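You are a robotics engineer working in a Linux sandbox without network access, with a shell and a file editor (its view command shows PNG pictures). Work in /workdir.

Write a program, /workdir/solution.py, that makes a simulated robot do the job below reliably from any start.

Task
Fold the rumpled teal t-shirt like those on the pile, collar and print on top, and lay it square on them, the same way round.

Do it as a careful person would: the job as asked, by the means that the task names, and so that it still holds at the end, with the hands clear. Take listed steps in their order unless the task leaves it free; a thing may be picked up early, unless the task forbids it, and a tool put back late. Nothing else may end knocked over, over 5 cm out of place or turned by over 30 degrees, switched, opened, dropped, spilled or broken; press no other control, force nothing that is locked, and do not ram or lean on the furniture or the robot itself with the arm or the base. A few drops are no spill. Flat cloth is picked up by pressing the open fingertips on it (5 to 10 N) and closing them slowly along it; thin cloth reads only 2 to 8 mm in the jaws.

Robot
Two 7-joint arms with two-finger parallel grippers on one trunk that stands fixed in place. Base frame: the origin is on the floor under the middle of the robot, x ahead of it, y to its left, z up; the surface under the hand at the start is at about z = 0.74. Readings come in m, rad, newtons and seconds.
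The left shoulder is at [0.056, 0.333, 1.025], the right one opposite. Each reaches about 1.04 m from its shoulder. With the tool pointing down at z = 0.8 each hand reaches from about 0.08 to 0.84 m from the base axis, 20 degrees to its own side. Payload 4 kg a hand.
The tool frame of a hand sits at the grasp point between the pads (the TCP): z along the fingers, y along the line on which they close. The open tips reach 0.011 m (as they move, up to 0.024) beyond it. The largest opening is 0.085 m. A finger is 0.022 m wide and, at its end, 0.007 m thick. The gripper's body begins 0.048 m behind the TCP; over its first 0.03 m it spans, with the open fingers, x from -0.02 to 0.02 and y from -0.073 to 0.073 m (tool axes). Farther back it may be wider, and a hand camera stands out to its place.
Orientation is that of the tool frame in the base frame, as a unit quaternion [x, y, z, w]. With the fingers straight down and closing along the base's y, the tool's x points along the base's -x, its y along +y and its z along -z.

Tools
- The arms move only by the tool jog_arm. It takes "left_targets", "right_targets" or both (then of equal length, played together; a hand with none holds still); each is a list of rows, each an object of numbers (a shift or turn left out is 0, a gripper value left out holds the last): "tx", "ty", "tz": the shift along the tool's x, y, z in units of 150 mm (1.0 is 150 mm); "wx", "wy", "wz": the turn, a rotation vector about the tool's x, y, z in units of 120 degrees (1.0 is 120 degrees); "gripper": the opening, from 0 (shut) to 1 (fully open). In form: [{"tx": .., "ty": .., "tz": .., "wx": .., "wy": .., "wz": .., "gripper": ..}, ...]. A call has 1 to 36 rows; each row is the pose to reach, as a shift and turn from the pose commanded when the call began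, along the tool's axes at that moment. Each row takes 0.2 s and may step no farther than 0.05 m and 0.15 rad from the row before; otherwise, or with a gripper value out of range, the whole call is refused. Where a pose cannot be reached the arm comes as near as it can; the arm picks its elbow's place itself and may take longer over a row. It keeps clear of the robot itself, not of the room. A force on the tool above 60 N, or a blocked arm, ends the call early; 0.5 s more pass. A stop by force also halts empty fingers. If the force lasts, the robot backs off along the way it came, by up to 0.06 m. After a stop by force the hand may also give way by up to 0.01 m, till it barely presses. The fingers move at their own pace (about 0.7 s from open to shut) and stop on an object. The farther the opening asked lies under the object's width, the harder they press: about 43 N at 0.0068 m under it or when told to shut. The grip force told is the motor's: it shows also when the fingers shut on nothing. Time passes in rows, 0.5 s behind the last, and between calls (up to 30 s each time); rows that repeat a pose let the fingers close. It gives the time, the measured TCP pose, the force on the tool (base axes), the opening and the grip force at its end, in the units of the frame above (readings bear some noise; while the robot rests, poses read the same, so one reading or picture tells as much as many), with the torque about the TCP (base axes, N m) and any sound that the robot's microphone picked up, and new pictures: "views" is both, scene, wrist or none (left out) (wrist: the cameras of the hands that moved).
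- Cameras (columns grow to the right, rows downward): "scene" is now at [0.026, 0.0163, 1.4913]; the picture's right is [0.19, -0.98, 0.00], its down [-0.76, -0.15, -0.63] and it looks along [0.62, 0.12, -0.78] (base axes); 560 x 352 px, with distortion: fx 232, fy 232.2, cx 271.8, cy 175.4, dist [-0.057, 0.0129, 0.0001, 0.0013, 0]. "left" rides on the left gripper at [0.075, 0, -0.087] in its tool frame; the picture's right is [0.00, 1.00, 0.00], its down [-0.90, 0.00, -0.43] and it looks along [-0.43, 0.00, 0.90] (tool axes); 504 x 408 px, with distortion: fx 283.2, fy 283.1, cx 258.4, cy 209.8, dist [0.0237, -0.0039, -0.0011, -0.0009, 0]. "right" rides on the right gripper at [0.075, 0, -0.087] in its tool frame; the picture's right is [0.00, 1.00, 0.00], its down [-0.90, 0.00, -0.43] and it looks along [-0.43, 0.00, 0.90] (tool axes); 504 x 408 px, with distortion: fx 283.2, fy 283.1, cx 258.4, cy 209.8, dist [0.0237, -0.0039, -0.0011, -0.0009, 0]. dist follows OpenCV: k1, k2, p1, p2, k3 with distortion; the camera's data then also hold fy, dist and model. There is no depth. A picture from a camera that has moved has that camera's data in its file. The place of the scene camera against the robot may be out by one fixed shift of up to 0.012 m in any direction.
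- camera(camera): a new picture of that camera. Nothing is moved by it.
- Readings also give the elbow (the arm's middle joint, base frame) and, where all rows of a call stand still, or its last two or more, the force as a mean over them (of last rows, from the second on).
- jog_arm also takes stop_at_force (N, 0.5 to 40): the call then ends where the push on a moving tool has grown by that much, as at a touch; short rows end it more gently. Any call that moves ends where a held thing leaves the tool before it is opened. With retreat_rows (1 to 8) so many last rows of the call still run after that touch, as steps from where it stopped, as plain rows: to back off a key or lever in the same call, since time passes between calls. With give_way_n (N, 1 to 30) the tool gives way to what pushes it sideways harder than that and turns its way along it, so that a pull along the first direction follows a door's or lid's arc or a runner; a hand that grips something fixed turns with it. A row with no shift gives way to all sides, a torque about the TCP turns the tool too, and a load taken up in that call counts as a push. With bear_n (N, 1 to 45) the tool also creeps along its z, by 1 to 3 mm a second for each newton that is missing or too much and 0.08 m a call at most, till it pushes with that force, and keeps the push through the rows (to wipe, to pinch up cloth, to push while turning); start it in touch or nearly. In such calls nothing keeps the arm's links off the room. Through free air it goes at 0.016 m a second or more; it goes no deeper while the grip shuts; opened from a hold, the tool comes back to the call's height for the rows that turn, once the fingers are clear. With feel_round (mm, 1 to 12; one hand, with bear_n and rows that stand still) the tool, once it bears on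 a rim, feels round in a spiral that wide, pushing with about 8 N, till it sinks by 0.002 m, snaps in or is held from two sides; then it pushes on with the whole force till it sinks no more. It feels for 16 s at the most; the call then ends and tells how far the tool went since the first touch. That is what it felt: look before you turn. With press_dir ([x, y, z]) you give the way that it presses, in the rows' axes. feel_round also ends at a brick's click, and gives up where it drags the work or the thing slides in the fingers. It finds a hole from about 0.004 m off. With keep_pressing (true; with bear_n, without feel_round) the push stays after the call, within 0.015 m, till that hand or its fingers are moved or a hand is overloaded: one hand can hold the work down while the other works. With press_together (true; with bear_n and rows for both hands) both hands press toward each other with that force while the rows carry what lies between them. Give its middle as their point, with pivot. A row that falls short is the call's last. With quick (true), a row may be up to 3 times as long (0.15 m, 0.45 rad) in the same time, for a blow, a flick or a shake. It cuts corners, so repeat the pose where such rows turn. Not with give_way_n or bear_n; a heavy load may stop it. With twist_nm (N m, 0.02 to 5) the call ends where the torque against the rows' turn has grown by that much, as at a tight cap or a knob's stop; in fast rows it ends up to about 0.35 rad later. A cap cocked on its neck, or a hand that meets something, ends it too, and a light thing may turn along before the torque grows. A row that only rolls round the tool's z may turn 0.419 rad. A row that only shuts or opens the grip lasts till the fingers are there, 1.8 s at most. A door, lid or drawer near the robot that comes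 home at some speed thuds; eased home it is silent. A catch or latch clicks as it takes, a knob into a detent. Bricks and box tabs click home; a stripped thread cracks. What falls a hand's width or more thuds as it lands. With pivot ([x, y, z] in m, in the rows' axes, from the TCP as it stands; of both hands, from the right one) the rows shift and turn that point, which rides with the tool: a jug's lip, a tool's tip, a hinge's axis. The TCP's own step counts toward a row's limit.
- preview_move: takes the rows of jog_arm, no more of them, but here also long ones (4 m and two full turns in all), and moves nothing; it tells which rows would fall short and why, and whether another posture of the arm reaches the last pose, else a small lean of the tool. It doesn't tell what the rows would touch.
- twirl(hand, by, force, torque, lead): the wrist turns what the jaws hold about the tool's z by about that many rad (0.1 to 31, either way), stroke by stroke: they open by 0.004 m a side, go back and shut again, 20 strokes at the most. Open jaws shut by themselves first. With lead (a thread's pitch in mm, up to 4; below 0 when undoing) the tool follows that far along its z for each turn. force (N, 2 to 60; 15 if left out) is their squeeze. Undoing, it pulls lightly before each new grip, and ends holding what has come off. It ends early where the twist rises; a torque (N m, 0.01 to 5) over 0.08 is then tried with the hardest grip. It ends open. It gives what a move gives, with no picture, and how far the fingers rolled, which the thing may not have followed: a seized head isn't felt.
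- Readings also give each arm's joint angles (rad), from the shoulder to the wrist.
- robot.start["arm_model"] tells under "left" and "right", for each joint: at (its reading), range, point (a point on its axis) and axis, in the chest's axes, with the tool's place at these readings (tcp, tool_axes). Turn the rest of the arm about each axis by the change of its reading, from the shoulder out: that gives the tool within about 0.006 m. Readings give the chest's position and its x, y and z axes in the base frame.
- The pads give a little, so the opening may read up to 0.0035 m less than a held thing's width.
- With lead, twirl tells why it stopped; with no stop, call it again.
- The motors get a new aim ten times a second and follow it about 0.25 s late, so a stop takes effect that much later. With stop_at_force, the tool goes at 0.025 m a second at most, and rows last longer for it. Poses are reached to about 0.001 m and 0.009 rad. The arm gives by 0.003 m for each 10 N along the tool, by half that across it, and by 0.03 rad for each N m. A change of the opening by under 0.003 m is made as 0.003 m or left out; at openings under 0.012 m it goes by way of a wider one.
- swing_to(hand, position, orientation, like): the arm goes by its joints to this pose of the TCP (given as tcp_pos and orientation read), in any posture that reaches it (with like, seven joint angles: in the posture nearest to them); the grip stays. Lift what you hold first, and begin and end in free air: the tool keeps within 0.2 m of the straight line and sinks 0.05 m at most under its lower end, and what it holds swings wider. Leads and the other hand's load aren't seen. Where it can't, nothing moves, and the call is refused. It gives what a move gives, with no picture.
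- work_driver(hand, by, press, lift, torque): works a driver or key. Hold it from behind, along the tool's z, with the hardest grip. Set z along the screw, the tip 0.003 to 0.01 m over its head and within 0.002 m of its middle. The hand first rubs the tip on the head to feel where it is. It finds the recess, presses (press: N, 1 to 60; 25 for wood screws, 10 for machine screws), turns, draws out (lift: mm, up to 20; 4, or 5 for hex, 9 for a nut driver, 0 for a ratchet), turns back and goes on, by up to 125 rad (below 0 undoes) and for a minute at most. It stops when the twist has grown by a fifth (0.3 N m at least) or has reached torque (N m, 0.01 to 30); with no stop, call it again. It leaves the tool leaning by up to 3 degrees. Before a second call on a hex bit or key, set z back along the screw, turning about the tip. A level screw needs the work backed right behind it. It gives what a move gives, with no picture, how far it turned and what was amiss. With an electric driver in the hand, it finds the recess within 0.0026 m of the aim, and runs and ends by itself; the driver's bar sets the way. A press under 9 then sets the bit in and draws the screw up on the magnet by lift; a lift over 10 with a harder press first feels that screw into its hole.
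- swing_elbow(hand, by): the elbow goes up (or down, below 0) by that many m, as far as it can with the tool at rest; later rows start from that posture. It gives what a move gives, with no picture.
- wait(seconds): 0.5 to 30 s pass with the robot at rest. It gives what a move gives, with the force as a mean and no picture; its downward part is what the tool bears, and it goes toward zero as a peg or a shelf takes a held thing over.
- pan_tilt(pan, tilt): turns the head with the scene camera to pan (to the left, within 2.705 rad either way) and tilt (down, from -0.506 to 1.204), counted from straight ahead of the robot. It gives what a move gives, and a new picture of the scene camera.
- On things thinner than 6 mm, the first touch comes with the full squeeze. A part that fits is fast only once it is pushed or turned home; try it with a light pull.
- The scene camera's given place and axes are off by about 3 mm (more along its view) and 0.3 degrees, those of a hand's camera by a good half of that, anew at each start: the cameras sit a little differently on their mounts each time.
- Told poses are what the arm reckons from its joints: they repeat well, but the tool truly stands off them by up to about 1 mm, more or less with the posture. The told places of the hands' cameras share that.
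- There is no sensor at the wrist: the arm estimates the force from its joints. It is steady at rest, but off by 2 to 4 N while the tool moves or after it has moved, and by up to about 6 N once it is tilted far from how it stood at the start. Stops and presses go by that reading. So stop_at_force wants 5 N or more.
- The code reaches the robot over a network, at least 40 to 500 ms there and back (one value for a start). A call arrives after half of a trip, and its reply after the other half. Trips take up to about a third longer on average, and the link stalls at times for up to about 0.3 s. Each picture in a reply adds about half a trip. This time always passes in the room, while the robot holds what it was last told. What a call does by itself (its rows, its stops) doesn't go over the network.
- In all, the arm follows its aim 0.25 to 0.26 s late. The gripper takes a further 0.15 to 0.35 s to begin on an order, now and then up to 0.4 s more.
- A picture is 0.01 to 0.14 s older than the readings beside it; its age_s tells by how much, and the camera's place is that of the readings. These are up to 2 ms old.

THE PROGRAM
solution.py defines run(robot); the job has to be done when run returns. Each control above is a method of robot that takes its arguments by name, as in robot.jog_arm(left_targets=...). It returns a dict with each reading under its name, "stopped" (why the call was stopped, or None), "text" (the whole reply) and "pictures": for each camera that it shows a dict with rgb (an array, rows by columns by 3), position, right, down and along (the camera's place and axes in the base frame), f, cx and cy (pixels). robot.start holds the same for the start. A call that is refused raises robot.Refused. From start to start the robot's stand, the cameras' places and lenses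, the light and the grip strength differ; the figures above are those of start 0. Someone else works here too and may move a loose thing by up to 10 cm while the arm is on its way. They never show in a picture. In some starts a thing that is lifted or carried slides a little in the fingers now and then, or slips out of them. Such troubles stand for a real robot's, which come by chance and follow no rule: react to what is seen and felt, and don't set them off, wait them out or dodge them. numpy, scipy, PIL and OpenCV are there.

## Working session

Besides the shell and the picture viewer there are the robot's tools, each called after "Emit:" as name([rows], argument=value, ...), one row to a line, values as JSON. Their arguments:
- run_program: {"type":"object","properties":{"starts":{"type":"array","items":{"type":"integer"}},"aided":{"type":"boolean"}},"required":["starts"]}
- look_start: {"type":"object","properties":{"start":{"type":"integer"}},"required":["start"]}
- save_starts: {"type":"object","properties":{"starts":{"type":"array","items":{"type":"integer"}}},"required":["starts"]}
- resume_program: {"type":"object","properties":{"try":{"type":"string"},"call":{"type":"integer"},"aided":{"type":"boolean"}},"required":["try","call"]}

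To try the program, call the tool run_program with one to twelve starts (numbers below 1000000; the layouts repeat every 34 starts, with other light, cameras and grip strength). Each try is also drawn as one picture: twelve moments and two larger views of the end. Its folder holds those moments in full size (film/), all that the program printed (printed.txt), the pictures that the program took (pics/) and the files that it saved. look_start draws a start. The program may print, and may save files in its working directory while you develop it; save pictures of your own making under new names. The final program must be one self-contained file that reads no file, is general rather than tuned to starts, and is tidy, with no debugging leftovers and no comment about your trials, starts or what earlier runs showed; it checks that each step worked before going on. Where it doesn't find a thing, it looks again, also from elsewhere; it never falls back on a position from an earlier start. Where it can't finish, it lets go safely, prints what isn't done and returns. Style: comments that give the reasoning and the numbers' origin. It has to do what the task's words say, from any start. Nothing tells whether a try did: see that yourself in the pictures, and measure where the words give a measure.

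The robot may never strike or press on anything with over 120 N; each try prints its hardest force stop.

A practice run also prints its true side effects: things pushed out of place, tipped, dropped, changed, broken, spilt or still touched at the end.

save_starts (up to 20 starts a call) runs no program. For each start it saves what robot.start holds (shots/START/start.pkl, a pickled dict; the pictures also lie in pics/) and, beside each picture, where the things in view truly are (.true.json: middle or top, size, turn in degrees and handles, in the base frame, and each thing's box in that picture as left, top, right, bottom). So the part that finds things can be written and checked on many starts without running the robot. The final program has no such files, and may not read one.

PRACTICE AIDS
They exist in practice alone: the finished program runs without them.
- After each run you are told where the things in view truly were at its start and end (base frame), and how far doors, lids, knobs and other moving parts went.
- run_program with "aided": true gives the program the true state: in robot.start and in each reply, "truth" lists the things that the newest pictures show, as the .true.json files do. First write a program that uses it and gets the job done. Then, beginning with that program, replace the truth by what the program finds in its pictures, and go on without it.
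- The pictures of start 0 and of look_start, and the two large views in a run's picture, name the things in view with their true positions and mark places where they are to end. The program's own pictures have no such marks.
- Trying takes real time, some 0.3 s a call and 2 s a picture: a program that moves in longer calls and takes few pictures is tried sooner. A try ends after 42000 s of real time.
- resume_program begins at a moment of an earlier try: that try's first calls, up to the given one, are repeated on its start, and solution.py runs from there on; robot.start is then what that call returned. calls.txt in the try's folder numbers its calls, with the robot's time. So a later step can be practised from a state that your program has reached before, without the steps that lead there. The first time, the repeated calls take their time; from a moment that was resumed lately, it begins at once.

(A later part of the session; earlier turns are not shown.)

```bash
cd /workdir; sed -n 1,420p dev/work.py
```

```text
def table_edge(view, start, axis, sign, stretch):
    """The first long straight step in brightness met on the way out from a point on the table."""
    grey = np.log(5 + cv2.remap(view.picture["rgb"].mean(2).astype(np.float32), view.where, None, cv2.INTER_LINEAR))
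    step = np.abs(np.roll(grey, 2, axis) - np.roll(grey, -2, axis))
    bare = morph(view.seen & ~morph(view.cloth, cv2.MORPH_DILATE, 0.01), cv2.MORPH_ERODE, 0.01)
    bare &= np.abs(PLAN[..., 1 - axis] - start[1 - axis]) < stretch
    profile = np.ma.median(np.ma.array(step, mask=~bare), axis=1 - axis).filled(0) * (bare.sum(1 - axis) > 30)
    places = PLAN[:, 0, 0] if axis == 0 else PLAN[0, :, 1]
    profile[(places - start[axis]) * sign < 0.1] = 0
    # The floor is a third darker than the table or more; shadows make steps of a few per cent.
    steps = np.flatnonzero(profile > 0.15)
    if not len(steps):
        raise Upset("the table's edge is not to be seen")
    first = steps[0] if sign > 0 else steps[-1]
    return places[np.argmax(profile * (np.abs(places - places[first]) < 0.015))]


def shift_between(scene, wrist, point):
    """How far the outline near a point lies, by the hand camera, from where the scene camera put it."""
    i, j = np.round((point - PLAN[0, 0]) / CELL).astype(int) + 80
    signed = lambda view: np.pad((view.cloth * 2 - 1).astype(np.float32) * view.seen, 80)
    score = cv2.matchTemplate(signed(wrist)[i - 74:i + 75, j - 74:j + 75],
                              signed(scene)[i - 56:i + 57, j - 56:j + 57] * 1, cv2.TM_CCORR)
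    both = cv2.matchTemplate(np.abs(signed(wrist))[i - 74:i + 75, j - 74:j + 75],
                             np.abs(signed(scene))[i - 56:i + 57, j - 56:j + 57], cv2.TM_CCORR)
    shifts = (np.stack(np.indices(score.shape), -1) - 18) * CELL
    misfit = (both - score) / 2 / np.maximum(both, 1) + 3 * (shifts ** 2).sum(-1)
    best = np.unravel_index(np.argmin(misfit), misfit.shape)
    return shifts[best], misfit[best]


class Box:
    """A rectangle on the table: its middle, the way its length runs, its length and its width."""

    def __init__(self, middle, angle, length, width):
        self.middle, self.angle, self.length, self.width = np.array(middle), angle, length, width
        self.axes = np.array([along(angle), along(angle + math.pi / 2)])

    def point(self, lengthwise, across):
        return self.middle + np.array([lengthwise, across]) @ self.axes

    def local(self, points):
        return (points - self.middle) @ self.axes.T

    def mask(self, margin=0.):
        return (np.abs(self.local(PLAN)) < np.array([self.length, self.width]) / 2 + margin).all(-1)


def box_round(mask, angle):
    """The tightest rectangle round a mask whose length runs about along the angle."""
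    points = PLAN[mask].astype(np.float32)
    angle += wrap(math.radians(cv2.minAreaRect(points)[2]) - angle, math.pi / 2)
    box = Box((0, 0), angle, 0, 0)
    low, high = box.local(points).min(0), box.local(points).max(0)
    return Box(box.point(*(low + high) / 2), angle, *(high - low))


def outline(mask):
    return mask & ~morph(mask, cv2.MORPH_ERODE, CELL)


def cell_values(image, points):
    index = np.round((points - PLAN[0, 0]) / CELL).astype(int)
    return image[np.clip(index[..., 0], 0, image.shape[0] - 1), np.clip(index[..., 1], 0, image.shape[1] - 1)]


def print_middle(view, mask):
    """The middle of the lettering, or None where there is none."""
    marks = view.print & mask
    marks &= largest(morph(marks, cv2.MORPH_DILATE, 0.02))
    return PLAN[marks].mean(0) if area(marks) > 0.0001 else None


def middle_line(mask, lettering):
    """The line through the print about which the outline is most nearly its own mirror image,
    as a Box heading for the collar, and the share of the shirt that its mirror image covers."""
    edge = PLAN[outline(mask)][::3]
    apart = ndimage.distance_transform_edt(~outline(mask)) * CELL
    start = round(heading(lettering - PLAN[mask].mean(0)) / (math.pi / 2)) * math.pi / 2

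    def mirrored(box, points):
        return points - 2 * box.local(points)[:, 1:] * box.axes[1]

    lines = [Box(lettering + along(start + math.pi / 2) * shift, start + angle, 0, 0)
             for angle in np.radians(np.arange(-30, 30.1, 1)) for shift in np.arange(-0.015, 0.016, CELL)]
    line = max(lines, key=lambda box: np.exp(-(cell_values(apart, mirrored(box, edge)) / 0.012) ** 2).mean())
    return line, cell_values(mask, mirrored(line, PLAN[mask])).mean()


def ends_of(mask, box, across):
    """Where a line along the box, so far across, enters and leaves the cloth."""
    local = box.local(PLAN[mask])
    run = local[np.abs(local[:, 1] - across) < 0.004, 0]
    if len(run) < 50:
        raise Upset("the fold line misses the shirt")
    return run.min(), run.max()


class Job:
    def __init__(self, robot):
        self.robot, self.arms = robot, Arms(robot)
        self.table = 0.74
        self.pile = None
        self.holding = set()

    # ---- looking

    def scene(self, reply=None, z=None):
        """The scene camera's view, without what the arms hide."""
        if reply is None:
            reply = self.arms.take(self.robot.camera(camera="scene"))
        picture = reply["pictures"]["scene"]
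        hidden = np.zeros(picture["rgb"].shape[:2], np.uint8)
        for hand in HANDS:
            tcp, axes = self.arms.measured(hand)
            chain = [SHOULDER[hand], np.array(self.arms.read[hand + "_elbow"]), tcp - axes[:, 2] * HAND,
                     tcp - axes[:, 2] * 0.03]
            for point in np.vstack([np.linspace(a, b, 12) for a, b in zip(chain, chain[1:])]):
                depth = (point - picture["position"]) @ picture["along"]
                if depth > 0.1:
                    cv2.circle(hidden, tuple(map(int, pixels(picture, point))), int(picture["f"] * 0.06 / depth), 1, -1)
        return self.view(picture, z, hidden > 0)

    def view(self, picture, z, hidden):
        view = View(picture, self.table + 0.005 if z is None else z, hidden)
        if self.pile is not None and (z is None or z < self.pile_top - 0.008):
            view.cloth &= ~self.pile.mask(0.018)
            view.seen &= ~self.pile.mask(0.018)
        return view

    def wrist(self, reply, hand, z=None):
        """A hand camera's view, down to the row where the fingers begin."""
        picture = reply["pictures"][hand]
        hidden = np.zeros(picture["rgb"].shape[:2], bool)
        tcp, axes = self.arms.measured(hand)
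        hidden[int(pixels(picture, tcp + axes @ [0.013, 0, SHUT_TIP + 0.003])[1]):] = True
        return self.view(picture, z, hidden)

    def shirt(self, view):
        mask = largest(view.cloth & ~self.pile.mask(0.02))
        if area(mask) < 0.004:
            raise Upset("the shirt is not to be seen on the table")
        return mask

    def park(self, hand):
        return to((0.42, 0.42 * SIDE[hand]), self.table + 0.3, 0, PINCH_OPEN, (0, 0))

    def touch(self, hand, xy, above):
        """The height of what lies under xy, felt with the fingertips."""
        self.arms.move({hand: [to(xy, above + 0.1), to(z=above)]})
        reply = self.arms.move({hand: [to(z=above - 0.07)]}, pace=0.005, stop_at_force=5)
        if not reply["stopped"]:
            raise Upset("felt no surface where one should be")
        height = self.arms.tips(hand)[2]
        self.arms.move({hand: [to(z=height + 0.1)]})
        return height

    def survey(self):
        for hand in HANDS:
            self.arms.swing(hand, to((0.48, 0.3 * SIDE[hand]), self.table + 0.28, 0, FULL_OPEN, (0, 0)))
        self.arms.take(self.robot.pan_tilt(pan=0.15, tilt=0.95))
        view = self.scene(self.arms.move({"left": [to((0.7, 0.2), 1.2, grip=PINCH_OPEN)],
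                                          "right": [self.park("right")]}, views="scene"))
        note("survey", view)
        labels, count = ndimage.label(view.cloth)
        blobs = sorted((labels == k for k in range(1, count + 1)), key=area)[-2:]
        # The pile is the one that fills its rectangle, as far as the arms let it be seen.
        fill = lambda m: area(m & view.seen) / area(box_round(m, 0).mask(CELL) & view.seen)
        heap, pile = sorted(blobs, key=fill)
        print("fill", round(fill(heap), 2), round(fill(pile), 2))
        middle = PLAN[heap].mean(0)
        self.near = table_edge(view, middle, 0, -1, 0.25)
        self.right = table_edge(view, (self.near + 0.12, middle[1]), 1, -1, 0.1)
        rough = box_round(pile, 0)
        self.table = self.touch("right", (self.near + 0.15, self.right + 0.08), self.table + 0.02)
        self.measure_pile(rough)
        self.mid = (self.right + self.pile.middle[1] - self.pile.width / 2) / 2
        self.centre = max(0.57, self.near + 0.33)
        print("table", np.round([self.table, self.near, self.right], 3), "pile", np.round([self.pile_top, *self.pile.middle, self.pile.angle, self.pile.length, self.pile.width], 3))

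    def measure_pile(self, rough):
        """Look at the pile from two places: its top lies at the height at which both put the print
        in the same spot, and its outline is what both see as cloth there."""
        self.pile, looks = None, []
        for across in (0.04, -0.14):
            reply = self.arms.move({"left": [to(rough.point(0.07, across), self.table + 0.42, 0, 0, (0, 0))],
                                    "right": [self.park("right")]}, views="wrist")
            looks.append(reply["pictures"]["left"])
        apart, heights = [], self.table + np.array([0.02, 0.06])
        for z in heights:
            first, second = (print_middle(View(look, z), rough.mask(-0.02)) for look in looks)
            if first is None or second is None:
                raise Upset("the print on the pile is not to be seen")
            apart.append((first - second) @ rough.axes[1])
        self.pile_top = heights[0] + np.ptp(heights) * apart[0] / (apart[0] - apart[1])
        first, second = (View(look, self.pile_top - 0.005) for look in looks)
        note("pile", first)
        self.pile = box_round(largest(first.cloth & rough.mask(0.04)), 0)

    # ---- handling

    def yaw_for(self, hand, angle):
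        """Of the two headings that close the fingers across `angle`, the one nearer to straight out."""
        if angle is None:
            return self.fixed_yaw[hand]
        return wrap(angle - V.get("yaw0", 0.2) * SIDE[hand], math.pi) + V.get("yaw0", 0.2) * SIDE[hand]

    def hover(self, targets, height=0.12):
        ways = {}
        for hand, (xy, angle) in targets.items():
            down = to(xy, self.table + height / 2, self.yaw_for(hand, angle), V.get("open", PINCH_OPEN), (0, 0))
            # A leaning hand backs off along its fingers, or they would hide the place from its camera.
            fingers = tool_pose(hand, down)[1][:, 2]
            ways[hand] = [to(xy + fingers[:2] / fingers[2] * height, self.table + height, down[3], down[4], (0, 0))]
        return self.arms.move(ways, views="both")

    def close_on(self, points, level=None):
        """Press the open tips on the cloth and close them along it."""
        arms = self.arms
        level = self.table if level is None else level
        for hand in points:
            arms.aim[hand] = arms.measured(hand)
        arms.move({h: [to(xy, level + 0.04), to(z=level + V.get("pre", 0.006))] for h, xy in points.items()})
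        try:
            arms.squeeze(list(points))
        except self.robot.Refused as e:
            print("REFUSED", e)
            V["sink"] = 0.0075
            arms.squeeze(list(points))
        self.holding |= set(points)
        for hand in points:
            if arms.opening(hand) < 0.0008:
                raise Upset(f"the {hand} fingers closed on nothing")

    def pinch_corners(self, corners, inset=0.02, height=0.12, doubt=0.05):
        """corners: {hand: (tip, the way it points)}, as the scene camera saw them."""
        reply = self.hover({h: (tip - out * inset, heading(out)) for h, (tip, out) in corners.items()}, height)
        points = {}
        for hand, (tip, out) in corners.items():
            view = self.wrist(reply, hand)
            seen, way = tip_of(view.cloth & view.seen & within(tip, doubt + 0.01), out)
            note("corner", view, [tip, seen])
            if doubt < np.linalg.norm(seen - tip) and doubt < 0.03:
                print("DOUBT", seen - tip)
                seen = tip
            if np.linalg.norm(seen - tip) > doubt:
                raise Upset("the corner is not where it was")
            points[hand] = seen - unit(way + out) * inset
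        self.close_on(points)

    def let_go(self, hands, then=True):
        arms = self.arms
        arms.move({h: [to(z=arms.spot[h][2] + 0.003, grip=0.03), to(z=arms.spot[h][2] + 0.006, grip=0.05), to(z=arms.spot[h][2] + 0.009),
                       to(z=arms.spot[h][2] + 0.012), to(z=arms.spot[h][2] + 0.12)] + [self.park(h)] * then for h in hands}, views="scene")
        self.holding -= set(hands)
        return self.scene(arms.read)

    def trail(self, hand, length):
        """Let the shirt hang from one hand, then draw it out so that its lowest corner lies alone."""
        side, x = SIDE[hand], 0.55
        y = self.mid - 0.14 * side
        here = self.arms.spot[hand]
        free = OTHER[hand]
        ways = {hand: [to(z=here[2] + 0.15), to((x, y), self.table + length + 0.03, 0), to((x, y + 0.44 * side), self.table + length - 0.33)],
                free: [self.park(free), to((0.35, -0.5 * side)), to((0.42, -0.4 * side), self.table + 0.22)]}
        view = self.scene(self.arms.move(ways, views="scene"))
        corner = tip_of(self.shirt(view), (0, -side))
        note("trail", view, [corner[0]])
        return corner

    def spread(self, span, z, x, y, skew=0., taut=0.):
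        """Lift by both hands, side by side and `span` apart."""
        way = along(math.pi / 2 + skew)
        spot = lambda h, d: np.array([x, y]) + way * SIDE[h] * d / 2
        self.arms.move({h: [to(spot(h, span), z, V.get("yawh", 0) * SIDE[h])] for h in HANDS}, views="scene")
        if taut:
            self.arms.move({h: [to(spot(h, span + taut))] for h in HANDS}, pace=0.005, stop_at_force=5)
            span = np.linalg.norm(self.arms.tips("left") - self.arms.tips("right"))
            self.arms.move({h: [to(spot(h, span - V.get("ease", 0.012)))] for h in HANDS}, views="scene")
        print("span", np.linalg.norm(self.arms.tips("left") - self.arms.tips("right")).round(3))

    def sweep(self, travel, z, pace=0.046):
        return self.arms.move({h: [to(self.arms.spot[h][:2] + travel, z)] for h in HANDS}, pace=pace, views="scene")

    def pinch_points(self, view, targets):
        """targets: {hand: (point in the scene view, heading of the fold line)}."""
        reply = self.hover(targets, 0.14)
        points = {}
        for hand, (point, _) in targets.items():
            close = self.wrist(reply, hand)
            shift, misfit = shift_between(view, close, point)
            note(f"point {shift.round(3)} {misfit:.2f}", close, [point, point + shift])
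            if misfit > 0.1 or np.abs(shift).max() > 0.04:
                print("MISFIT", shift, misfit)
                shift = shift * 0
            points[hand] = point + shift
        self.close_on(points)

    # ---- spreading

    def take_collar(self):
        """Pinch the tip of the lobe that bears the print: the collar lies just beyond the lettering."""
        view = self.scene(z=self.table + 0.025)
        mask = self.shirt(view)
        middle, lettering = PLAN[mask].mean(0), print_middle(view, mask)
        tip = farthest(mask & (True if lettering is None else within(lettering, 0.09)), middle)
        note("collar", view, [tip, middle] + [lettering] * (lettering is not None))
        hand = "left" if tip[1] > 0.02 else "right"
        # Seen from outside, what stands high falls inward, and the outline is that of the flat tip.
        out = unit(tip - middle)
        lean = np.array([0.15, 0]) - 0.25 * out
        reply = self.arms.move({hand: [to(tip + 0.12 * out - [0.075, 0] + 0.11 * lean, self.table + 0.28, 0, PINCH_OPEN, lean)],
                                OTHER[hand]: [self.park(OTHER[hand])]}, views="wrist")
        view = self.wrist(reply, hand)
        tip = farthest(view.cloth & view.seen & within(tip, 0.1), middle)
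        note("collar", view, [tip, middle])
        self.pinch_corners({hand: (tip, unit(tip - middle))}, height=0.16, doubt=0.025)
        return hand

    def open_out(self, collar):
        """From the collar in one hand to the shirt lying with one whole side, sleeve to hem, to the fore."""
        hem = OTHER[collar]
        self.pinch_corners({hem: self.trail(collar, 0.6)})
        self.spread(V.get("na", 0.46), self.table + 0.5, self.near + 0.58, self.mid + 0.1 * SIDE[hem], taut=0.2)
        self.sweep((-0.51, 0), self.table + 0.06)
        view = self.let_go(HANDS)
        mask = self.shirt(view)
        corners = {hem: tip_of(mask, along(0.45 * SIDE[hem])), collar: tip_of(mask, along(0.8 * SIDE[collar]))}
        note("open", view, [c[0] for c in corners.values()])
        return corners, hem

    def lay_flat(self, corners, hem):
        """Hang the shirt by a sleeve and the hem corner of the same side and lay it down print up."""
        arms = self.arms
        self.pinch_corners(corners)
        span = np.linalg.norm(arms.tips("left") - arms.tips("right")) + V.get("bd", -0.005)
        print("pinched", round(span, 3))
        self.spread(V.get("span", np.clip(span, 0.4, 0.48)), self.table + 0.54, self.centre + 0.05, self.mid + 0.055 * SIDE[hem])
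        way = self.facing(self.centre + 0.05)
        way *= -1 if V.get('over_fold') else 1
        # The sleeve stands 0.1 m further out than the hem, so the hands stand askew by that much.
        low = {h: V.get("skew", 0.1) * (h == hem) for h in HANDS}
        y = {h: arms.spot[h][1] for h in HANDS}
        if way < 0:
            arms.move({h: [to((self.centre + 0.34, y[h]), self.table + 0.68 - low[h])] for h in HANDS}, views="scene")
        else:
            arms.move({h: [to((self.centre - 0.08, y[h]), self.table + 0.68 - low[h]), to((self.centre - 0.22, y[h]), self.table + 0.55 - low[h])] for h in HANDS}, views="scene")
        arms.move({h: [to((self.centre + way * (0.32 - low[h]), y[h]), self.table + 0.02)] for h in HANDS}, views="scene")
        return self.let_go(HANDS), way

    def facing(self, x):
        """1 if the print of the shirt that hangs at x faces the robot, else -1."""
        wall = np.dstack([np.full(PLAN.shape[:2], x), PLAN[..., 1], PLAN[..., 0] + 0.4])
        upright = View(self.arms.read["pictures"]["scene"], wall)
        sheet = largest(upright.cloth & (np.abs(wall[..., 1] - self.mid) < 0.33) & (wall[..., 2] > self.table + 0.08))
        shown = area(upright.print & sheet)
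        note(f"hang {shown:.4f}", upright)
        return 1 if shown > 0.0004 else -1

    def by_the_hem(self, collar):
        arms, hem = self.arms, OTHER[collar]
        self.pinch_corners({hem: self.trail(collar, 0.6)})
        skew = -0.26 * SIDE[hem]
        end = np.array([self.near + 0.08, self.mid - 0.04 * SIDE[hem]])
        start = end + along(skew) * 0.48
        self.spread(V.get("na", 0.46), self.table + 0.48, *start, skew=skew, taut=0.2)
        self.sweep(end - start, self.table + 0.06)
        view = self.let_go([collar])
        corner = tip_of(self.shirt(view), along(skew + 0.45 * SIDE[hem]))
        note("open", view, [corner[0]])
        self.pinch_corners({collar: corner})
        self.spread(0.34, self.table + 0.63, 0.62, self.mid, taut=0.15)
        way = self.facing(0.62)
        y = {h: arms.spot[h][1] for h in HANDS}
        first, last = (self.near + 0.68, self.near + 0.05) if way < 0 else (self.near + 0.03, self.near + 0.63)
        arms.move({h: [to((first, y[h]), self.table + 0.6)] for h in HANDS}, views="scene")
        arms.move({h: [to((last, y[h]), self.table + 0.02)] for h in HANDS}, views="scene")
        return self.let_go(HANDS), -1

    # ---- folding

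    def tuck(self, view, line, across, lift, final=None):
        """Pinch both ends of a fold line and lift it till the flap hangs; on the way back and down
        the flap trails under the body."""
        arms = self.arms
        mask = self.shirt(view)
        low, high = ends_of(mask, line, across)
        ends = [(line.point(low + V.get("inset", 0.02), across), 0), (line.point(high - V.get("inset", 0.02), across), 1)]
        lengthwise = abs(line.axes[0][0]) > 0.7
        ends.sort(key=lambda e: -e[0][0] * np.sign(line.axes[1][1] * across) if lengthwise else -e[0][1])
        note("tuck", view, [e[0] for e in ends], [[line.point(-0.5, 0), line.point(0.25, 0)]])
        self.pinch_points(view, {h: (end[0], line.angle + V.get("cross", 0)) for h, end in zip(HANDS, ends)})
        out = line.axes[1] * np.sign(across)
        start = {h: arms.tips(h)[:2] for h in HANDS}
        wide = unit(start["left"] - start["right"])
        if V.get("taut"):
            arms.move({h: [to(z=self.table + 0.02)] for h in HANDS})
            arms.move({h: [to(start[h] + wide * SIDE[h] * 0.025)] for h in HANDS}, pace=0.004, stop_at_force=5)
            print("taut", np.round([(arms.tips(h)[:2] - start[h]) @ wide for h in HANDS], 3))
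            start = {h: arms.tips(h)[:2] - wide * SIDE[h] * 0.003 for h in HANDS}
        swing = 0
        if final is not None:
            half = np.linalg.norm(start["left"] - start["right"]) / 2
            swing = wrap(math.pi / 2 - heading(wide))
            wide, out = np.array([0, 1]), along(heading(out) + swing)
            start = {h: np.array([final, self.mid + SIDE[h] * half]) for h in HANDS}
        self.swung = swing
        ways = {}
        for h, (_, collar_end) in zip(HANDS, ends):
            up = lift if collar_end or final is not None else V.get("hemlift", lift)
            here = start[h] + wide * SIDE[h] * V.get("pull", 0.003)
            ways[h] = [to(z=self.table + 0.02), to(here - out * (up - 0.02), self.table + up, arms.spot[h][3] + swing)]
        arms.move(ways, views="both")
        arms.move({h: [to(start[h] + wide * SIDE[h] * V.get("pull", 0.003) + out * V.get("over", 0.015), self.table + V.get("drop", 0.02))] for h in HANDS},
                  pace=V.get("pace", 0.035), views="scene")
        return self.let_go(HANDS)

    def over_fold(self, view, way):
        arms = self.arms
```

```bash
cd /workdir; sed -n 420,530p dev/work.py; cat dev/dbg.py; cat dev/x3.py; cut -c1-1500 dev/var.py; cat dev/sh.py; ls runs/009_start5 runs/009_start5/pics
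```

```text
        arms = self.arms
        mask = self.shirt(view)
        points = PLAN[mask]
        middle = points.mean(0)
        wide = lambda s: np.ptp(points[(points[:, 1] - middle[1]) * s > 0.1, 0])
        side = 1 if wide(1) > wide(-1) else -1
        line, even = middle_line(mask, middle + [0, 0.05 * side])
        print("even", even)
        half = self.pile.width / 2
        for sign in (np.sign(line.axes[1][0]) * way, -np.sign(line.axes[1][0]) * way):
            mask = self.shirt(view)
            out = line.axes[1] * sign
            hand = "left" if side > 0 else "right"
            corners = {hand: tip_of(mask, out + 0.35 * line.axes[0]), OTHER[hand]: tip_of(mask, out - line.axes[0])}
            note("over", view, [c[0] for c in corners.values()])
            self.pinch_corners(corners)
            ways = {}
            for h in HANDS:
                p = arms.tips(h)[:2]
                r = line.local(p)[1] * sign - half
                ways[h] = [to(p - out * r * (1 - math.cos(a)) * 0.97, self.table + 0.015 + 0.7 * r * math.sin(a)) for a in np.linspace(0, math.pi, 7)[1:]]
            arms.move(ways, pace=0.04, views="both")
            view = self.let_go(HANDS)
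        note("strip", view)

    def fold_sides(self, view, way):
        mask = self.shirt(view)
        lettering = print_middle(view, mask)
        note("flat", view)
        if lettering is None:
            raise Upset("the print is not on top")
        line, even = middle_line(mask, lettering)
        print("even", round(even, 3), "angle", round(math.degrees(line.angle)), "area", round(area(mask), 3))
        if even < V.get("even", 0.75):
            raise Upset("the shirt does not lie flat")
        half = self.pile.width / 2 + 0.003
        sign = np.sign(line.axes[1][0]) * way
        if abs(line.axes[0][0]) > 0.7:
            sign = -np.sign(line.axes[1][1] * line.middle[1])
            V["full"] = 1
        if V.get("full"):
            view = self.tuck(view, line, sign * half, 0.52, self.centre + way * half)
        else:
            view = self.tuck(view, line, sign * half, 0.25)
        mask = self.shirt(view)
        line = self.straight_edge(mask, Box(PLAN[mask].mean(0), line.angle + self.swung, 0, 0), sign)
        view = self.tuck(view, line, -sign * (self.pile.width + V.get("extra", 0.003)), V.get("lift2", 0.24))
        return view, line

    def straight_edge(self, mask, line, sign):
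        """The folded edge on one side, as a line heading like the given one."""
        local = line.local(PLAN[mask])
        low, high = np.percentile(local[:, 0], [0, 100])
        stations = np.linspace(low + 0.06, high - 0.08, 20)
        edge = [(sign * local[np.abs(local[:, 0] - s) < 0.005, 1]).max() * sign for s in stations]
        slope, offset = np.polyfit(stations, edge, 1)
        print("edge bow", np.round(edge - np.polyval([slope, offset], stations), 3).tolist())
        return Box(line.point(0, offset), line.angle + math.atan(slope), 0, 0)

    def stack(self, view, line):
        """Pinch both ends of the cross fold, carry the shirt round and lay it on the pile, collar first."""
        arms, pile = self.arms, self.pile
        mask = self.shirt(view)
        strip = box_round(mask, line.angle)
        at = strip.length / 2 - pile.length - V.get("long", 0.008)
        cross = Box(strip.point(at, 0), strip.angle + math.pi / 2, 0, 0)
        low, high = ends_of(mask, cross, 0)
        inset = V.get("inset2", 0.02)
        points = {"left": cross.point(high - inset, 0), "right": cross.point(low + inset, 0)}
        note(f"strip {strip.length:.3f} {strip.width:.3f} {high - low:.3f}", view, list(points.values()))
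        print("strip", round(strip.length, 3), round(strip.width, 3), round(high - low, 3))
        if high - low > pile.width + 0.07:
            raise Upset("strip too wide")
        roll = {h: -SIDE[h] * math.pi / 2 + V.get("roll", 0) * SIDE[h] for h in HANDS}
        if V.get("stack_along"):
            roll = {h: 0 for h in HANDS}
        self.fixed_yaw = {h: wrap(strip.angle) + roll[h] for h in HANDS}
        self.pinch_points(view, {h: (p, None) for h, p in points.items()})
        start = {h: arms.tips(h)[:2] for h in HANDS}
        middle, half = (start["left"] + start["right"]) / 2, np.linalg.norm(start["left"] - start["right"]) / 2 + 0.002
        top = self.pile_top + pile.length + 0.02

        def pair(point, angle, z):
            # Fingers that point toward the wall keep the wrist and the elbow away from it.
            lean = (0, 0.25 * np.clip((point[1] - middle[1]) / (pile.middle[1] - middle[1]), 0, 1))
            return {h: to(point + along(angle + math.pi / 2) * SIDE[h] * half, z, angle + roll[h], lean=lean) for h in HANDS}

        angle = wrap(strip.angle)
        aside = min(0, pile.width / 2 - 0.012 - half)
        far = pile.point(pile.length / 2 + V.get("beyond", 0.0), aside)
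        steps = [pair(middle, angle, top - 0.1)]
        steps += [pair(middle + (far - middle) * s, angle + (pile.angle - angle) * min(1, 1.3 * s), top + 0.0 - 0.1 * (1 - s) ** 3) for s in np.linspace(0.1, 1, 6)]
        arms.move({h: [s[h] for s in steps] for h in HANDS}, views="both")
        last = pair(pile.point(-pile.length / 2 + V.get("short", 0.008), aside), pile.angle, self.pile_top + V.get("drop2", 0.025))
        arms.move({h: [last[h]] for h in HANDS}, pace=V.get("pace", 0.035), views="both")
        arms.move({h: [to(z=arms.spot[h][2] + 0.002, grip=0.02), to(z=arms.spot[h][2] + 0.004, grip=0.035), to(z=arms.spot[h][2] + 0.007),
                       to(z=arms.spot[h][2] + 0.01), to(z=arms.spot[h][2] + 0.12)] for h in HANDS})
        self.holding = set()
        reply = arms.move({"left": [to(pile.point(-0.1, 0.05), self.pile_top + 0.3), to(pile.point(0.06, -0.04), yaw=0, lean=(0.1, 0))],
                           "right": [to((0.42, 0.05), self.table + 0.25), to((0.45, -0.2), yaw=0.6)]}, views="both")
        corners = [pile.point(a * pile.length / 2, b * pile.width / 2) for a, b in ((1, 1), (1, -1), (-1, -1), (-1, 1), (1, 1))]
        note("end", self.wrist(reply, "left", self.pile_top + 0.02), lines=[corners])
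        note("endscene", self.scene(reply, self.pile_top + 0.02), lines=[corners])
import time, pickle
V = {}
T0 = time.time()
NOTE = [0]
def trace(arms, reply):
    r = arms.read
    s = " ".join(f"{h[0].upper()}{arms.tips(h).round(3).tolist()} F{np.round(r[h + '_wrist_force']).astype(int).tolist()} o{r[h + '_opening'] * 1000:.1f}" for h in HANDS)
    LOG.write(f"[{r['clock']:.1f}|{time.time() - T0:.0f}] {s} {reply.get('stopped') or ''}\n")
    LOG.write(f"      q {np.round(r['left_joint angles'], 2).tolist()} {np.round(r['right_joint angles'], 2).tolist()}\n")
    for t in reply.get("truth") or []:
        if "own_corners" in t:
            LOG.write(f"      truth {t['own_corners']} neck {t.get('neck')} top {t.get('top_z')} open {t.get('lies_open')}\n")
    LOG.flush()
LOG = open("log.txt", "w")
def note(name, view, points=(), lines=()):
    im = cv2.remap(view.picture["rgb"], view.where, None, cv2.INTER_LINEAR)
    im = (255 * (im / 255.) ** 0.7).astype(np.uint8)
    im[view.cloth & ~morph(view.cloth, cv2.MORPH_ERODE, CELL)] = (255, 80, 80)
    im[~view.seen] //= 2
    px = lambda p: tuple(int(v) for v in ((np.array(p[:2]) - PLAN[0, 0]) / CELL)[::-1])
    for k, p in enumerate(points):
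        cv2.circle(im, px(p), 4, [(255, 255, 0), (0, 90, 255), (255, 0, 255), (255, 128, 0)][k % 4], 2)
    for l in lines:
        cv2.polylines(im, [np.array([px(p) for p in l])], False, (255, 255, 0), 1)
    im = np.ascontiguousarray(im[::-1, ::-1][30:420, 30:540])
    cv2.putText(im, f"{NOTE[0]} {name}", (3, 16), 0, 0.6, (255, 0, 0), 2)
    cv2.imwrite(f"n{NOTE[0]:02d}_{name.split()[0]}.png", im[..., ::-1])
    NOTE[0] += 1
def run(robot):
    import traceback
    V.update(VARIANTS[min(VARIANTS,key=lambda k:np.linalg.norm(np.array(k)-robot.start['left_tcp_pos'][:2]))]); print(V)
    job=Job(robot); job.survey(); arms=job.arms
    late=lambda t: time.time()-T0>t
    def truth(): return [t for t in arms.read.get('truth') or [] if 'own_corners' in t][0]
    def failed(e):
        print('FAILED',round(arms.read['clock']),repr(e)[:160],[f.name for f in traceback.extract_tb(e.__traceback__)][1:])
        z=max(arms.spot[h][2] for h in job.holding) if job.holding else 0
        try:
            if z>job.table+0.12:
                h=sorted(job.holding,key=lambda h:-arms.opening(h))[0]
                arms.move({k:[to(grip=0.05),job.park(k)] if k!=h else [to(),to((job.centre,job.mid+0.25*SIDE[h]),job.table+0.05)] for k in HANDS},views='scene')
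                return job.let_go([h])
            return job.let_go(HANDS)
        except Upset as e: print('again',e)
        finally: job.holding=set()
        return job.scene()
    def twice(f):
        def g(*a,**k):
            try: return f(*a,**k)
            except Upset as e:
                if 'nothing' not in str(e): raise
                print('RETRY',e); pts=a[0]; V['sink']=0; V['shares']=(1,0.8,0.6,0.4,0.2,0)
                arms.move({h:[to(grip=PINCH_OPEN),to(z=job.table+0.015),to(z=job.table+0.03)] for h in pts})
                return f(*a,**k)
        return g
    job.close_on=twice(job.close_on)
    def mark(n): print(n,'clock',round(arms.read['clock']),'real',round(time.time()-T0)); LOG.write(f'== {n}\n')
    way=-1
    try:
        if V.get('mock'):
            c=robot.c; n=c.x[c.near(0,0.085,1),:2].astype(float); ctr=c.x[:,:2].mean(0)
            h='left' if n[1]>job.mid else 'right'
            job.hover({h:(n,heading(n-ctr))}); job.close_on({h:n})
        else: h=job.take_collar()
        mark('collar')
        if V.get('hem'): view,way=job.by_the_hem(h)
        else:
            corners,hem=job.open_out(h); mark('open')
            view,way=job.lay_flat(corners,hem)
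    except Exception as e: view=failed(e)
    for k in range(2):
        mark('flat'); t=truth(); note('laid',view,t['own_corners']); print('open',t.get('lies_open'))
        c=np.array(t['own_corners'])[:,:2]; d=lambda i,j: round(float(np.linalg.norm(c[i]-c[j])),3)
        print('hem',d(0,1),'span',d(2,3),'sides',d(0,3),d(1,2),'diag',d(0,2),d(1,3))
        up=print_middle(view,job.shirt(view)) is not None
        if min(d(0,2),d(1,3))>0.6 and d(0,1)>0.36 and up!=bool(V.get('over_fold')) or late(4200) or k: break
        try:
            mask=job.shirt(view); inside=ndimage.distance_transform_edt(mask)*CELL; mid=PLAN[mask].mean(0)
            pairs=[(0,3),(1,2)] if not V.get('mock') else min([[(0,3),(1,2)],[(0,2),(1,3)]],key=lambda p:sum(np.linalg.norm(robot.c.U[robot.c.corner[i]]-robot.c.U[robot.c.corner[j]]) for i,j in p))
            i,j=min(pairs,key=lambda p:sum(cell_values(inside,c[list(p)]))*3+max(0,max(c[list(p),0])-0.85)+max(0,0.3-abs(c[p[0],1]-c[p[1],1])))
            if np.linalg.norm(c[i]-c[j])<0.25: break
            hem='left' if c[i,1]>c[j,1] else 'right'; print('relay',i,j)
            V['span']=0.44
            view,way=job.lay_flat({hem:(c[i],unit(c[i]-mid)),OTHER[hem]:(c[j],unit(c[j]-mid))},hem)
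        except Exception as e: view=failed(e)
    if late(5000) or area(job.shirt(view))<0.17: return
    try:
        if V.get('over_fold'): job.over_fold(view,way); return mark('end')
        view,line=job.fold_sides(view,way); mark('strip')
        if not late(6000): job.stack(view,line)
    except Exception as e: failed(e)
    mark('end')
VARIANTS={(0.4432, 0.315): {'shares': (1, 0.7, 0.35, 0)}, (0.4874, 0.2415): {'shares': (1, 0.5, 0), 'full': 1, 'span': 0.44}, (0.4652, 0.2806): {'sink': 0.0075, 'wiggle': 0.001, 'shares': (1, 0.85, 0.7, 0.55, 0.4, 0.25, 0.1, 0, 0), 'pull': 0.012}, (0.4859, 0.2436): {'wiggle': 0.001, 'shares': (1, 0.8, 0.6, 0.4, 0.2, 0, 0), 'over_fold': 1, 'span': 0.44}, (0.5, 0.2132): {'shares': (1, 0.7, 0.35, 0), 'hem': 1}, (0.5768, 0.4833): {'sink': 0.0075, 'wiggle': 0.001, 'shares': (1, 0.85, 0.7, 0.55, 0.4, 0.25, 0.1, 0, 0), 'hem': 1, 'pull': 0.012}, (0.5474, 0.3047): {'shares': (1, 0.7, 0.35, 0), 'taut': 1, 'span': 0.46}, (0.4851, 0.2452): {'shares': (1, 0.7, 0.35, 0), 'over_fold': 1}, (0.4831, 0.2484): {'wiggle': 0.001, 'shares': (1, 0.8, 0.6, 0.4, 0.2, 0, 0), 'full': 1, 'pull': 0.01, 'stack_along': 1}, (0.4777, 0.2585): {'shares': (1, 0.5, 0), 'hem': 1, 'taut': 1, 'stack_along': 1}, (0.4813, 0.4025): {'shares': (1, 0.7, 0.35, 0), 'hemlift': 0.14, 'pull': 0.008, 'span': 0.44}, (0.5392, 0.3208): {'shares': (1, 0.7, 0.35, 0), 'cross': 1.5708, 'stack_along': 1, 'pull': 0.0}}
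import sys,glob,os
from PIL import Image,ImageDraw
def sheet(run,starts,kinds,cols,scale,crop=None):
    P=[]
    for s in starts:
        f=[a for a in sorted(glob.glob(f'/workdir/runs/{run}_start{s}/n*.png')) if a.split('_')[-1][:-4] in kinds]
        P+=[(s,a) for a in f]+[(s,None)]*(-len(f)%cols)
    ims=[]
    for s,p in P:
        if p:
            i=Image.open(p).convert('RGB'); lab=i.crop((0,0,300,22))
            if crop: i=i.crop(crop); i.paste(lab.crop((0,0,min(i.width,240),22)),(0,0))
            ImageDraw.Draw(i).text((3,i.height-14),f'start {s}',fill=(255,0,0)); ims.append(i)
        else: ims.append(None)
    w,h=next(i for i in ims if i).size
    S=Image.new('RGB',(w*cols,h*(len(ims)//cols)))
    for k,i in enumerate(ims):
        if i: S.paste(i,(w*(k%cols),h*(k//cols)))
    S.resize((int(S.width*scale),int(S.height*scale)),Image.LANCZOS).save('/workdir/dev/t.png')
if __name__=='__main__':
    a=sys.argv; sheet(a[1],a[2].split(','),a[3].split(','),int(a[4]),float(a[5]),(0,20,450,390))
runs/009_start5:
calls.txt
film
film.png
log.txt
n00_survey.png
n01_pile.png
n02_collar.png
n03_collar.png
n04_corner.png
n05_trail.png
n06_corner.png
n07_open.png
n08_corner.png
n09_hang.png
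n10_laid.png
n11_flat.png
n12_tuck.png
n13_point.png
n14_point.png
n15_tuck.png
n16_point.png
n17_point.png
n18_strip.png
n19_point.png
n20_point.png
n21_end.png
n22_endscene.png
pics
printed.txt
solution.py

runs/009_start5/pics:
000_left.json
000_left.png
000_right.json
000_right.png
000_scene.json
000_scene.png
005_scene.json
005_scene.png
006_scene.json
006_scene.png
011_left.json
011_left.png
011_right.json
011_right.png
013_left.json
013_left.png
013_right.json
013_right.png
014_scene.json
014_scene.png
015_left.json
015_left.png
015_right.json
015_right.png
016_left.json
016_left.png
016_scene.json
016_scene.png
018_left.json
018_left.png
020_scene.json
020_scene.png
021_right.json
021_right.png
021_scene.json
021_scene.png
023_right.json
023_right.png
025_scene.json
025_scene.png
027_scene.json
027_scene.png
028_scene.json
028_scene.png
029_scene.json
029_scene.png
030_left.json
030_left.png
030_scene.json
030_scene.png
032_left.json
032_left.png
034_scene.json
034_scene.png
036_scene.json
036_scene.png
037_scene.json
037_scene.png
038_scene.json
038_scene.png
039_scene.json
039_scene.png
040_left.json
040_left.png
040_right.json
040_right.png
040_scene.json
040_scene.png
042_left.json
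042_left.png
042_right.json
042_right.png
044_left.json
044_left.png
044_right.json
044_right.png
044_scene.json
044_scene.png
045_scene.json
045_scene.png
046_scene.json
046_scene.png
047_left.json
047_left.png
047_right.json
047_right.png
047_scene.json
047_scene.png
049_left.json
049_left.png
049_right.json
049_right.png
050_left.json
050_left.png
050_right.json
050_right.png
050_scene.json
050_scene.png
051_scene.json
051_scene.png
052_scene.json
052_scene.png
053_left.json
053_left.png
053_right.json
053_right.png
053_scene.json
053_scene.png
055_left.json
055_left.png
055_right.json
055_right.png
056_left.json
056_left.png
056_right.json
056_right.png
056_scene.json
056_scene.png
057_left.json
057_left.png
057_right.json
057_right.png
057_scene.json
057_scene.png
059_left.json
059_left.png
059_right.json
059_right.png
059_scene.json
059_scene.png
```

```bash
cd /workdir; cat > dev/ms.py <<'E'
import sys
from PIL import Image,ImageDraw
import numpy as np
def ms(files,cols,w=560,gamma=0.7):
    ims=[]
    for f in files:
        i=Image.open(f).convert('RGB'); i=i.resize((w,int(i.height*w/i.width)),Image.LANCZOS)
        i=Image.fromarray((255*(np.array(i)/255.)**gamma).astype('uint8'))
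        ImageDraw.Draw(i).text((3,3),'/'.join(f.split('/')[-3:]),fill=(255,0,0)); ims.append(i)
    h=max(i.height for i in ims); rows=-(-len(ims)//cols)
    S=Image.new('RGB',(w*cols,h*rows))
    for k,i in enumerate(ims): S.paste(i,(w*(k%cols),h*(k//cols)))
    S.save('/workdir/dev/t.png')
if __name__=='__main__': ms(sys.argv[3:],int(sys.argv[1]),int(sys.argv[2]))
E
P=runs/009_start5/pics; python dev/ms.py 3 560 $P/053_left.png $P/053_scene.png $P/053_right.png $P/056_left.png $P/056_scene.png $P/056_right.png $P/057_left.png $P/057_scene.png $P/057_right.png $P/059_left.png $P/059_scene.png $P/055_left.png; tail -45 runs/009_start5/log.txt | grep -v "  q "
```

```text
      truth [[0.474, -0.238, 0.753], [0.823, -0.231, 0.742], [0.943, 0.309, 0.744], [0.552, 0.267, 0.741]] neck [0.585, 0.423, 0.759] top 0.788 open 0.76
[147.5|4955] L[0.422, 0.42, 1.039] F[-1, -1, 0] o46.7 R[0.419, -0.418, 1.04] F[2, 0, -1] o44.2 
      truth [[0.475, -0.238, 0.752], [0.823, -0.231, 0.742], [0.943, 0.309, 0.744], [0.552, 0.267, 0.741]] neck [0.587, 0.425, 0.758] top 0.787 open 0.77
[152.1|4968] L[0.728, 0.416, 0.881] F[-1, -1, 0] o46.7 R[0.713, -0.189, 0.879] F[1, -1, -1] o44.2 
      truth [[0.475, -0.238, 0.752], [0.823, -0.231, 0.742], [0.943, 0.309, 0.744], [0.552, 0.267, 0.741]] neck [0.587, 0.425, 0.758] top 0.787 open 0.77
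[156.4|5039] L[0.748, 0.4, 0.746] F[-2, 1, 1] o44.2 R[0.723, -0.208, 0.746] F[0, -1, -2] o44.2 
      truth [[0.475, -0.238, 0.752], [0.823, -0.231, 0.742], [0.943, 0.309, 0.744], [0.552, 0.267, 0.741]] neck [0.587, 0.425, 0.758] top 0.787 open 0.77
[159.2|5177] L[0.749, 0.4, 0.742] F[-1, -1, 5] o3.5 R[0.724, -0.207, 0.742] F[1, 1, 3] o3.5 
      truth [[0.482, -0.241, 0.742], [0.807, -0.232, 0.743], [0.931, 0.324, 0.744], [0.556, 0.264, 0.741]] neck [0.602, 0.426, 0.754] top 0.782 open 0.75
[163.1|5358] L[0.53, 0.416, 0.978] F[-1, 1, -1] o3.5 R[0.505, -0.215, 0.981] F[2, 1, -2] o3.5 
      truth [[0.479, -0.241, 0.744], [0.513, -0.222, 0.887], [0.536, 0.333, 0.798], [0.557, 0.262, 0.741]] neck [0.537, 0.43, 0.821] top 0.999 open 0.22
[167.0|5511] L[0.765, 0.411, 0.758] F[-1, -2, 1] o3.5 R[0.739, -0.219, 0.759] F[0, 1, -3] o3.5 
      truth [[0.517, -0.243, 0.742], [0.657, -0.222, 0.742], [0.597, 0.334, 0.744], [0.567, 0.261, 0.741]] neck [0.614, 0.426, 0.753] top 0.777 open 0.57
[173.3|5610] L[0.42, 0.421, 1.039] F[-1, 0, 1] o46.7 R[0.422, -0.42, 1.041] F[3, -2, -2] o44.2 
      truth [[0.521, -0.241, 0.742], [0.659, -0.216, 0.742], [0.597, 0.334, 0.744], [0.568, 0.262, 0.741]] neck [0.615, 0.426, 0.753] top 0.773 open 0.59
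== strip
[179.6|5630] L[0.481, 0.083, 0.878] F[-1, 1, 0] o46.7 R[0.709, 0.059, 0.879] F[0, -1, -2] o44.2 
      truth [[0.521, -0.241, 0.742], [0.659, -0.216, 0.742], [0.597, 0.334, 0.744], [0.568, 0.262, 0.741]] neck [0.615, 0.426, 0.753] top 0.773 open 0.59
[183.0|5681] L[0.485, 0.08, 0.747] F[-1, 2, 1] o43.5 R[0.757, 0.078, 0.75] F[1, 0, 4] o44.2 
      truth [[0.522, -0.24, 0.742], [0.66, -0.214, 0.742], [0.597, 0.333, 0.744], [0.568, 0.261, 0.741]] neck [0.615, 0.426, 0.753] top 0.773 open 0.59
[186.7|5850] L[0.486, 0.08, 0.743] F[-1, 0, 8] o9.0 R[0.756, 0.08, 0.747] F[1, 2, 7] o2.6 
      truth [[0.529, -0.22, 0.742], [0.667, -0.192, 0.742], [0.589, 0.322, 0.743], [0.565, 0.249, 0.741]] neck [0.602, 0.419, 0.745] top 0.768 open 0.56
[193.4|6126] L[0.679, 0.704, 1.154] F[0, -1, 2] o3.2 R[0.685, 0.428, 1.155] F[2, -1, 0] o2.6 
      truth [[0.639, 0.737, 0.852], [0.612, 0.392, 0.857], [0.683, 0.42, 0.832], [0.671, 0.683, 0.893]] neck [0.7, 0.611, 0.797] top 1.172 open 0.13
[198.3|6296] L[0.323, 0.696, 0.797] F[3, 1, 3] o3.2 R[0.33, 0.424, 0.798] F[2, -2, -1] o2.6 
      truth [[0.541, 0.736, 0.745], [0.549, 0.434, 0.782], [0.645, 0.426, 0.776], [0.564, 0.683, 0.782]] neck [0.683, 0.619, 0.783] top 0.831 open 0.37
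[201.4|6386] L[0.323, 0.697, 0.917] F[0, 0, -1] o35.2 R[0.33, 0.423, 0.917] F[2, -1, -4] o35.2 
      truth [[0.541, 0.736, 0.745], [0.549, 0.434, 0.781], [0.645, 0.425, 0.776], [0.564, 0.683, 0.782]] neck [0.683, 0.618, 0.782] top 0.829 open 0.38
[206.7|6401] L[0.561, 0.532, 1.072] F[-1, 1, 1] o35.2 R[0.45, -0.2, 0.989] F[1, -1, 0] o35.2 
      truth [[0.541, 0.736, 0.745], [0.549, 0.434, 0.781], [0.645, 0.425, 0.776], [0.564, 0.683, 0.782]] neck [0.683, 0.618, 0.782] top 0.829 open 0.38
== end
```

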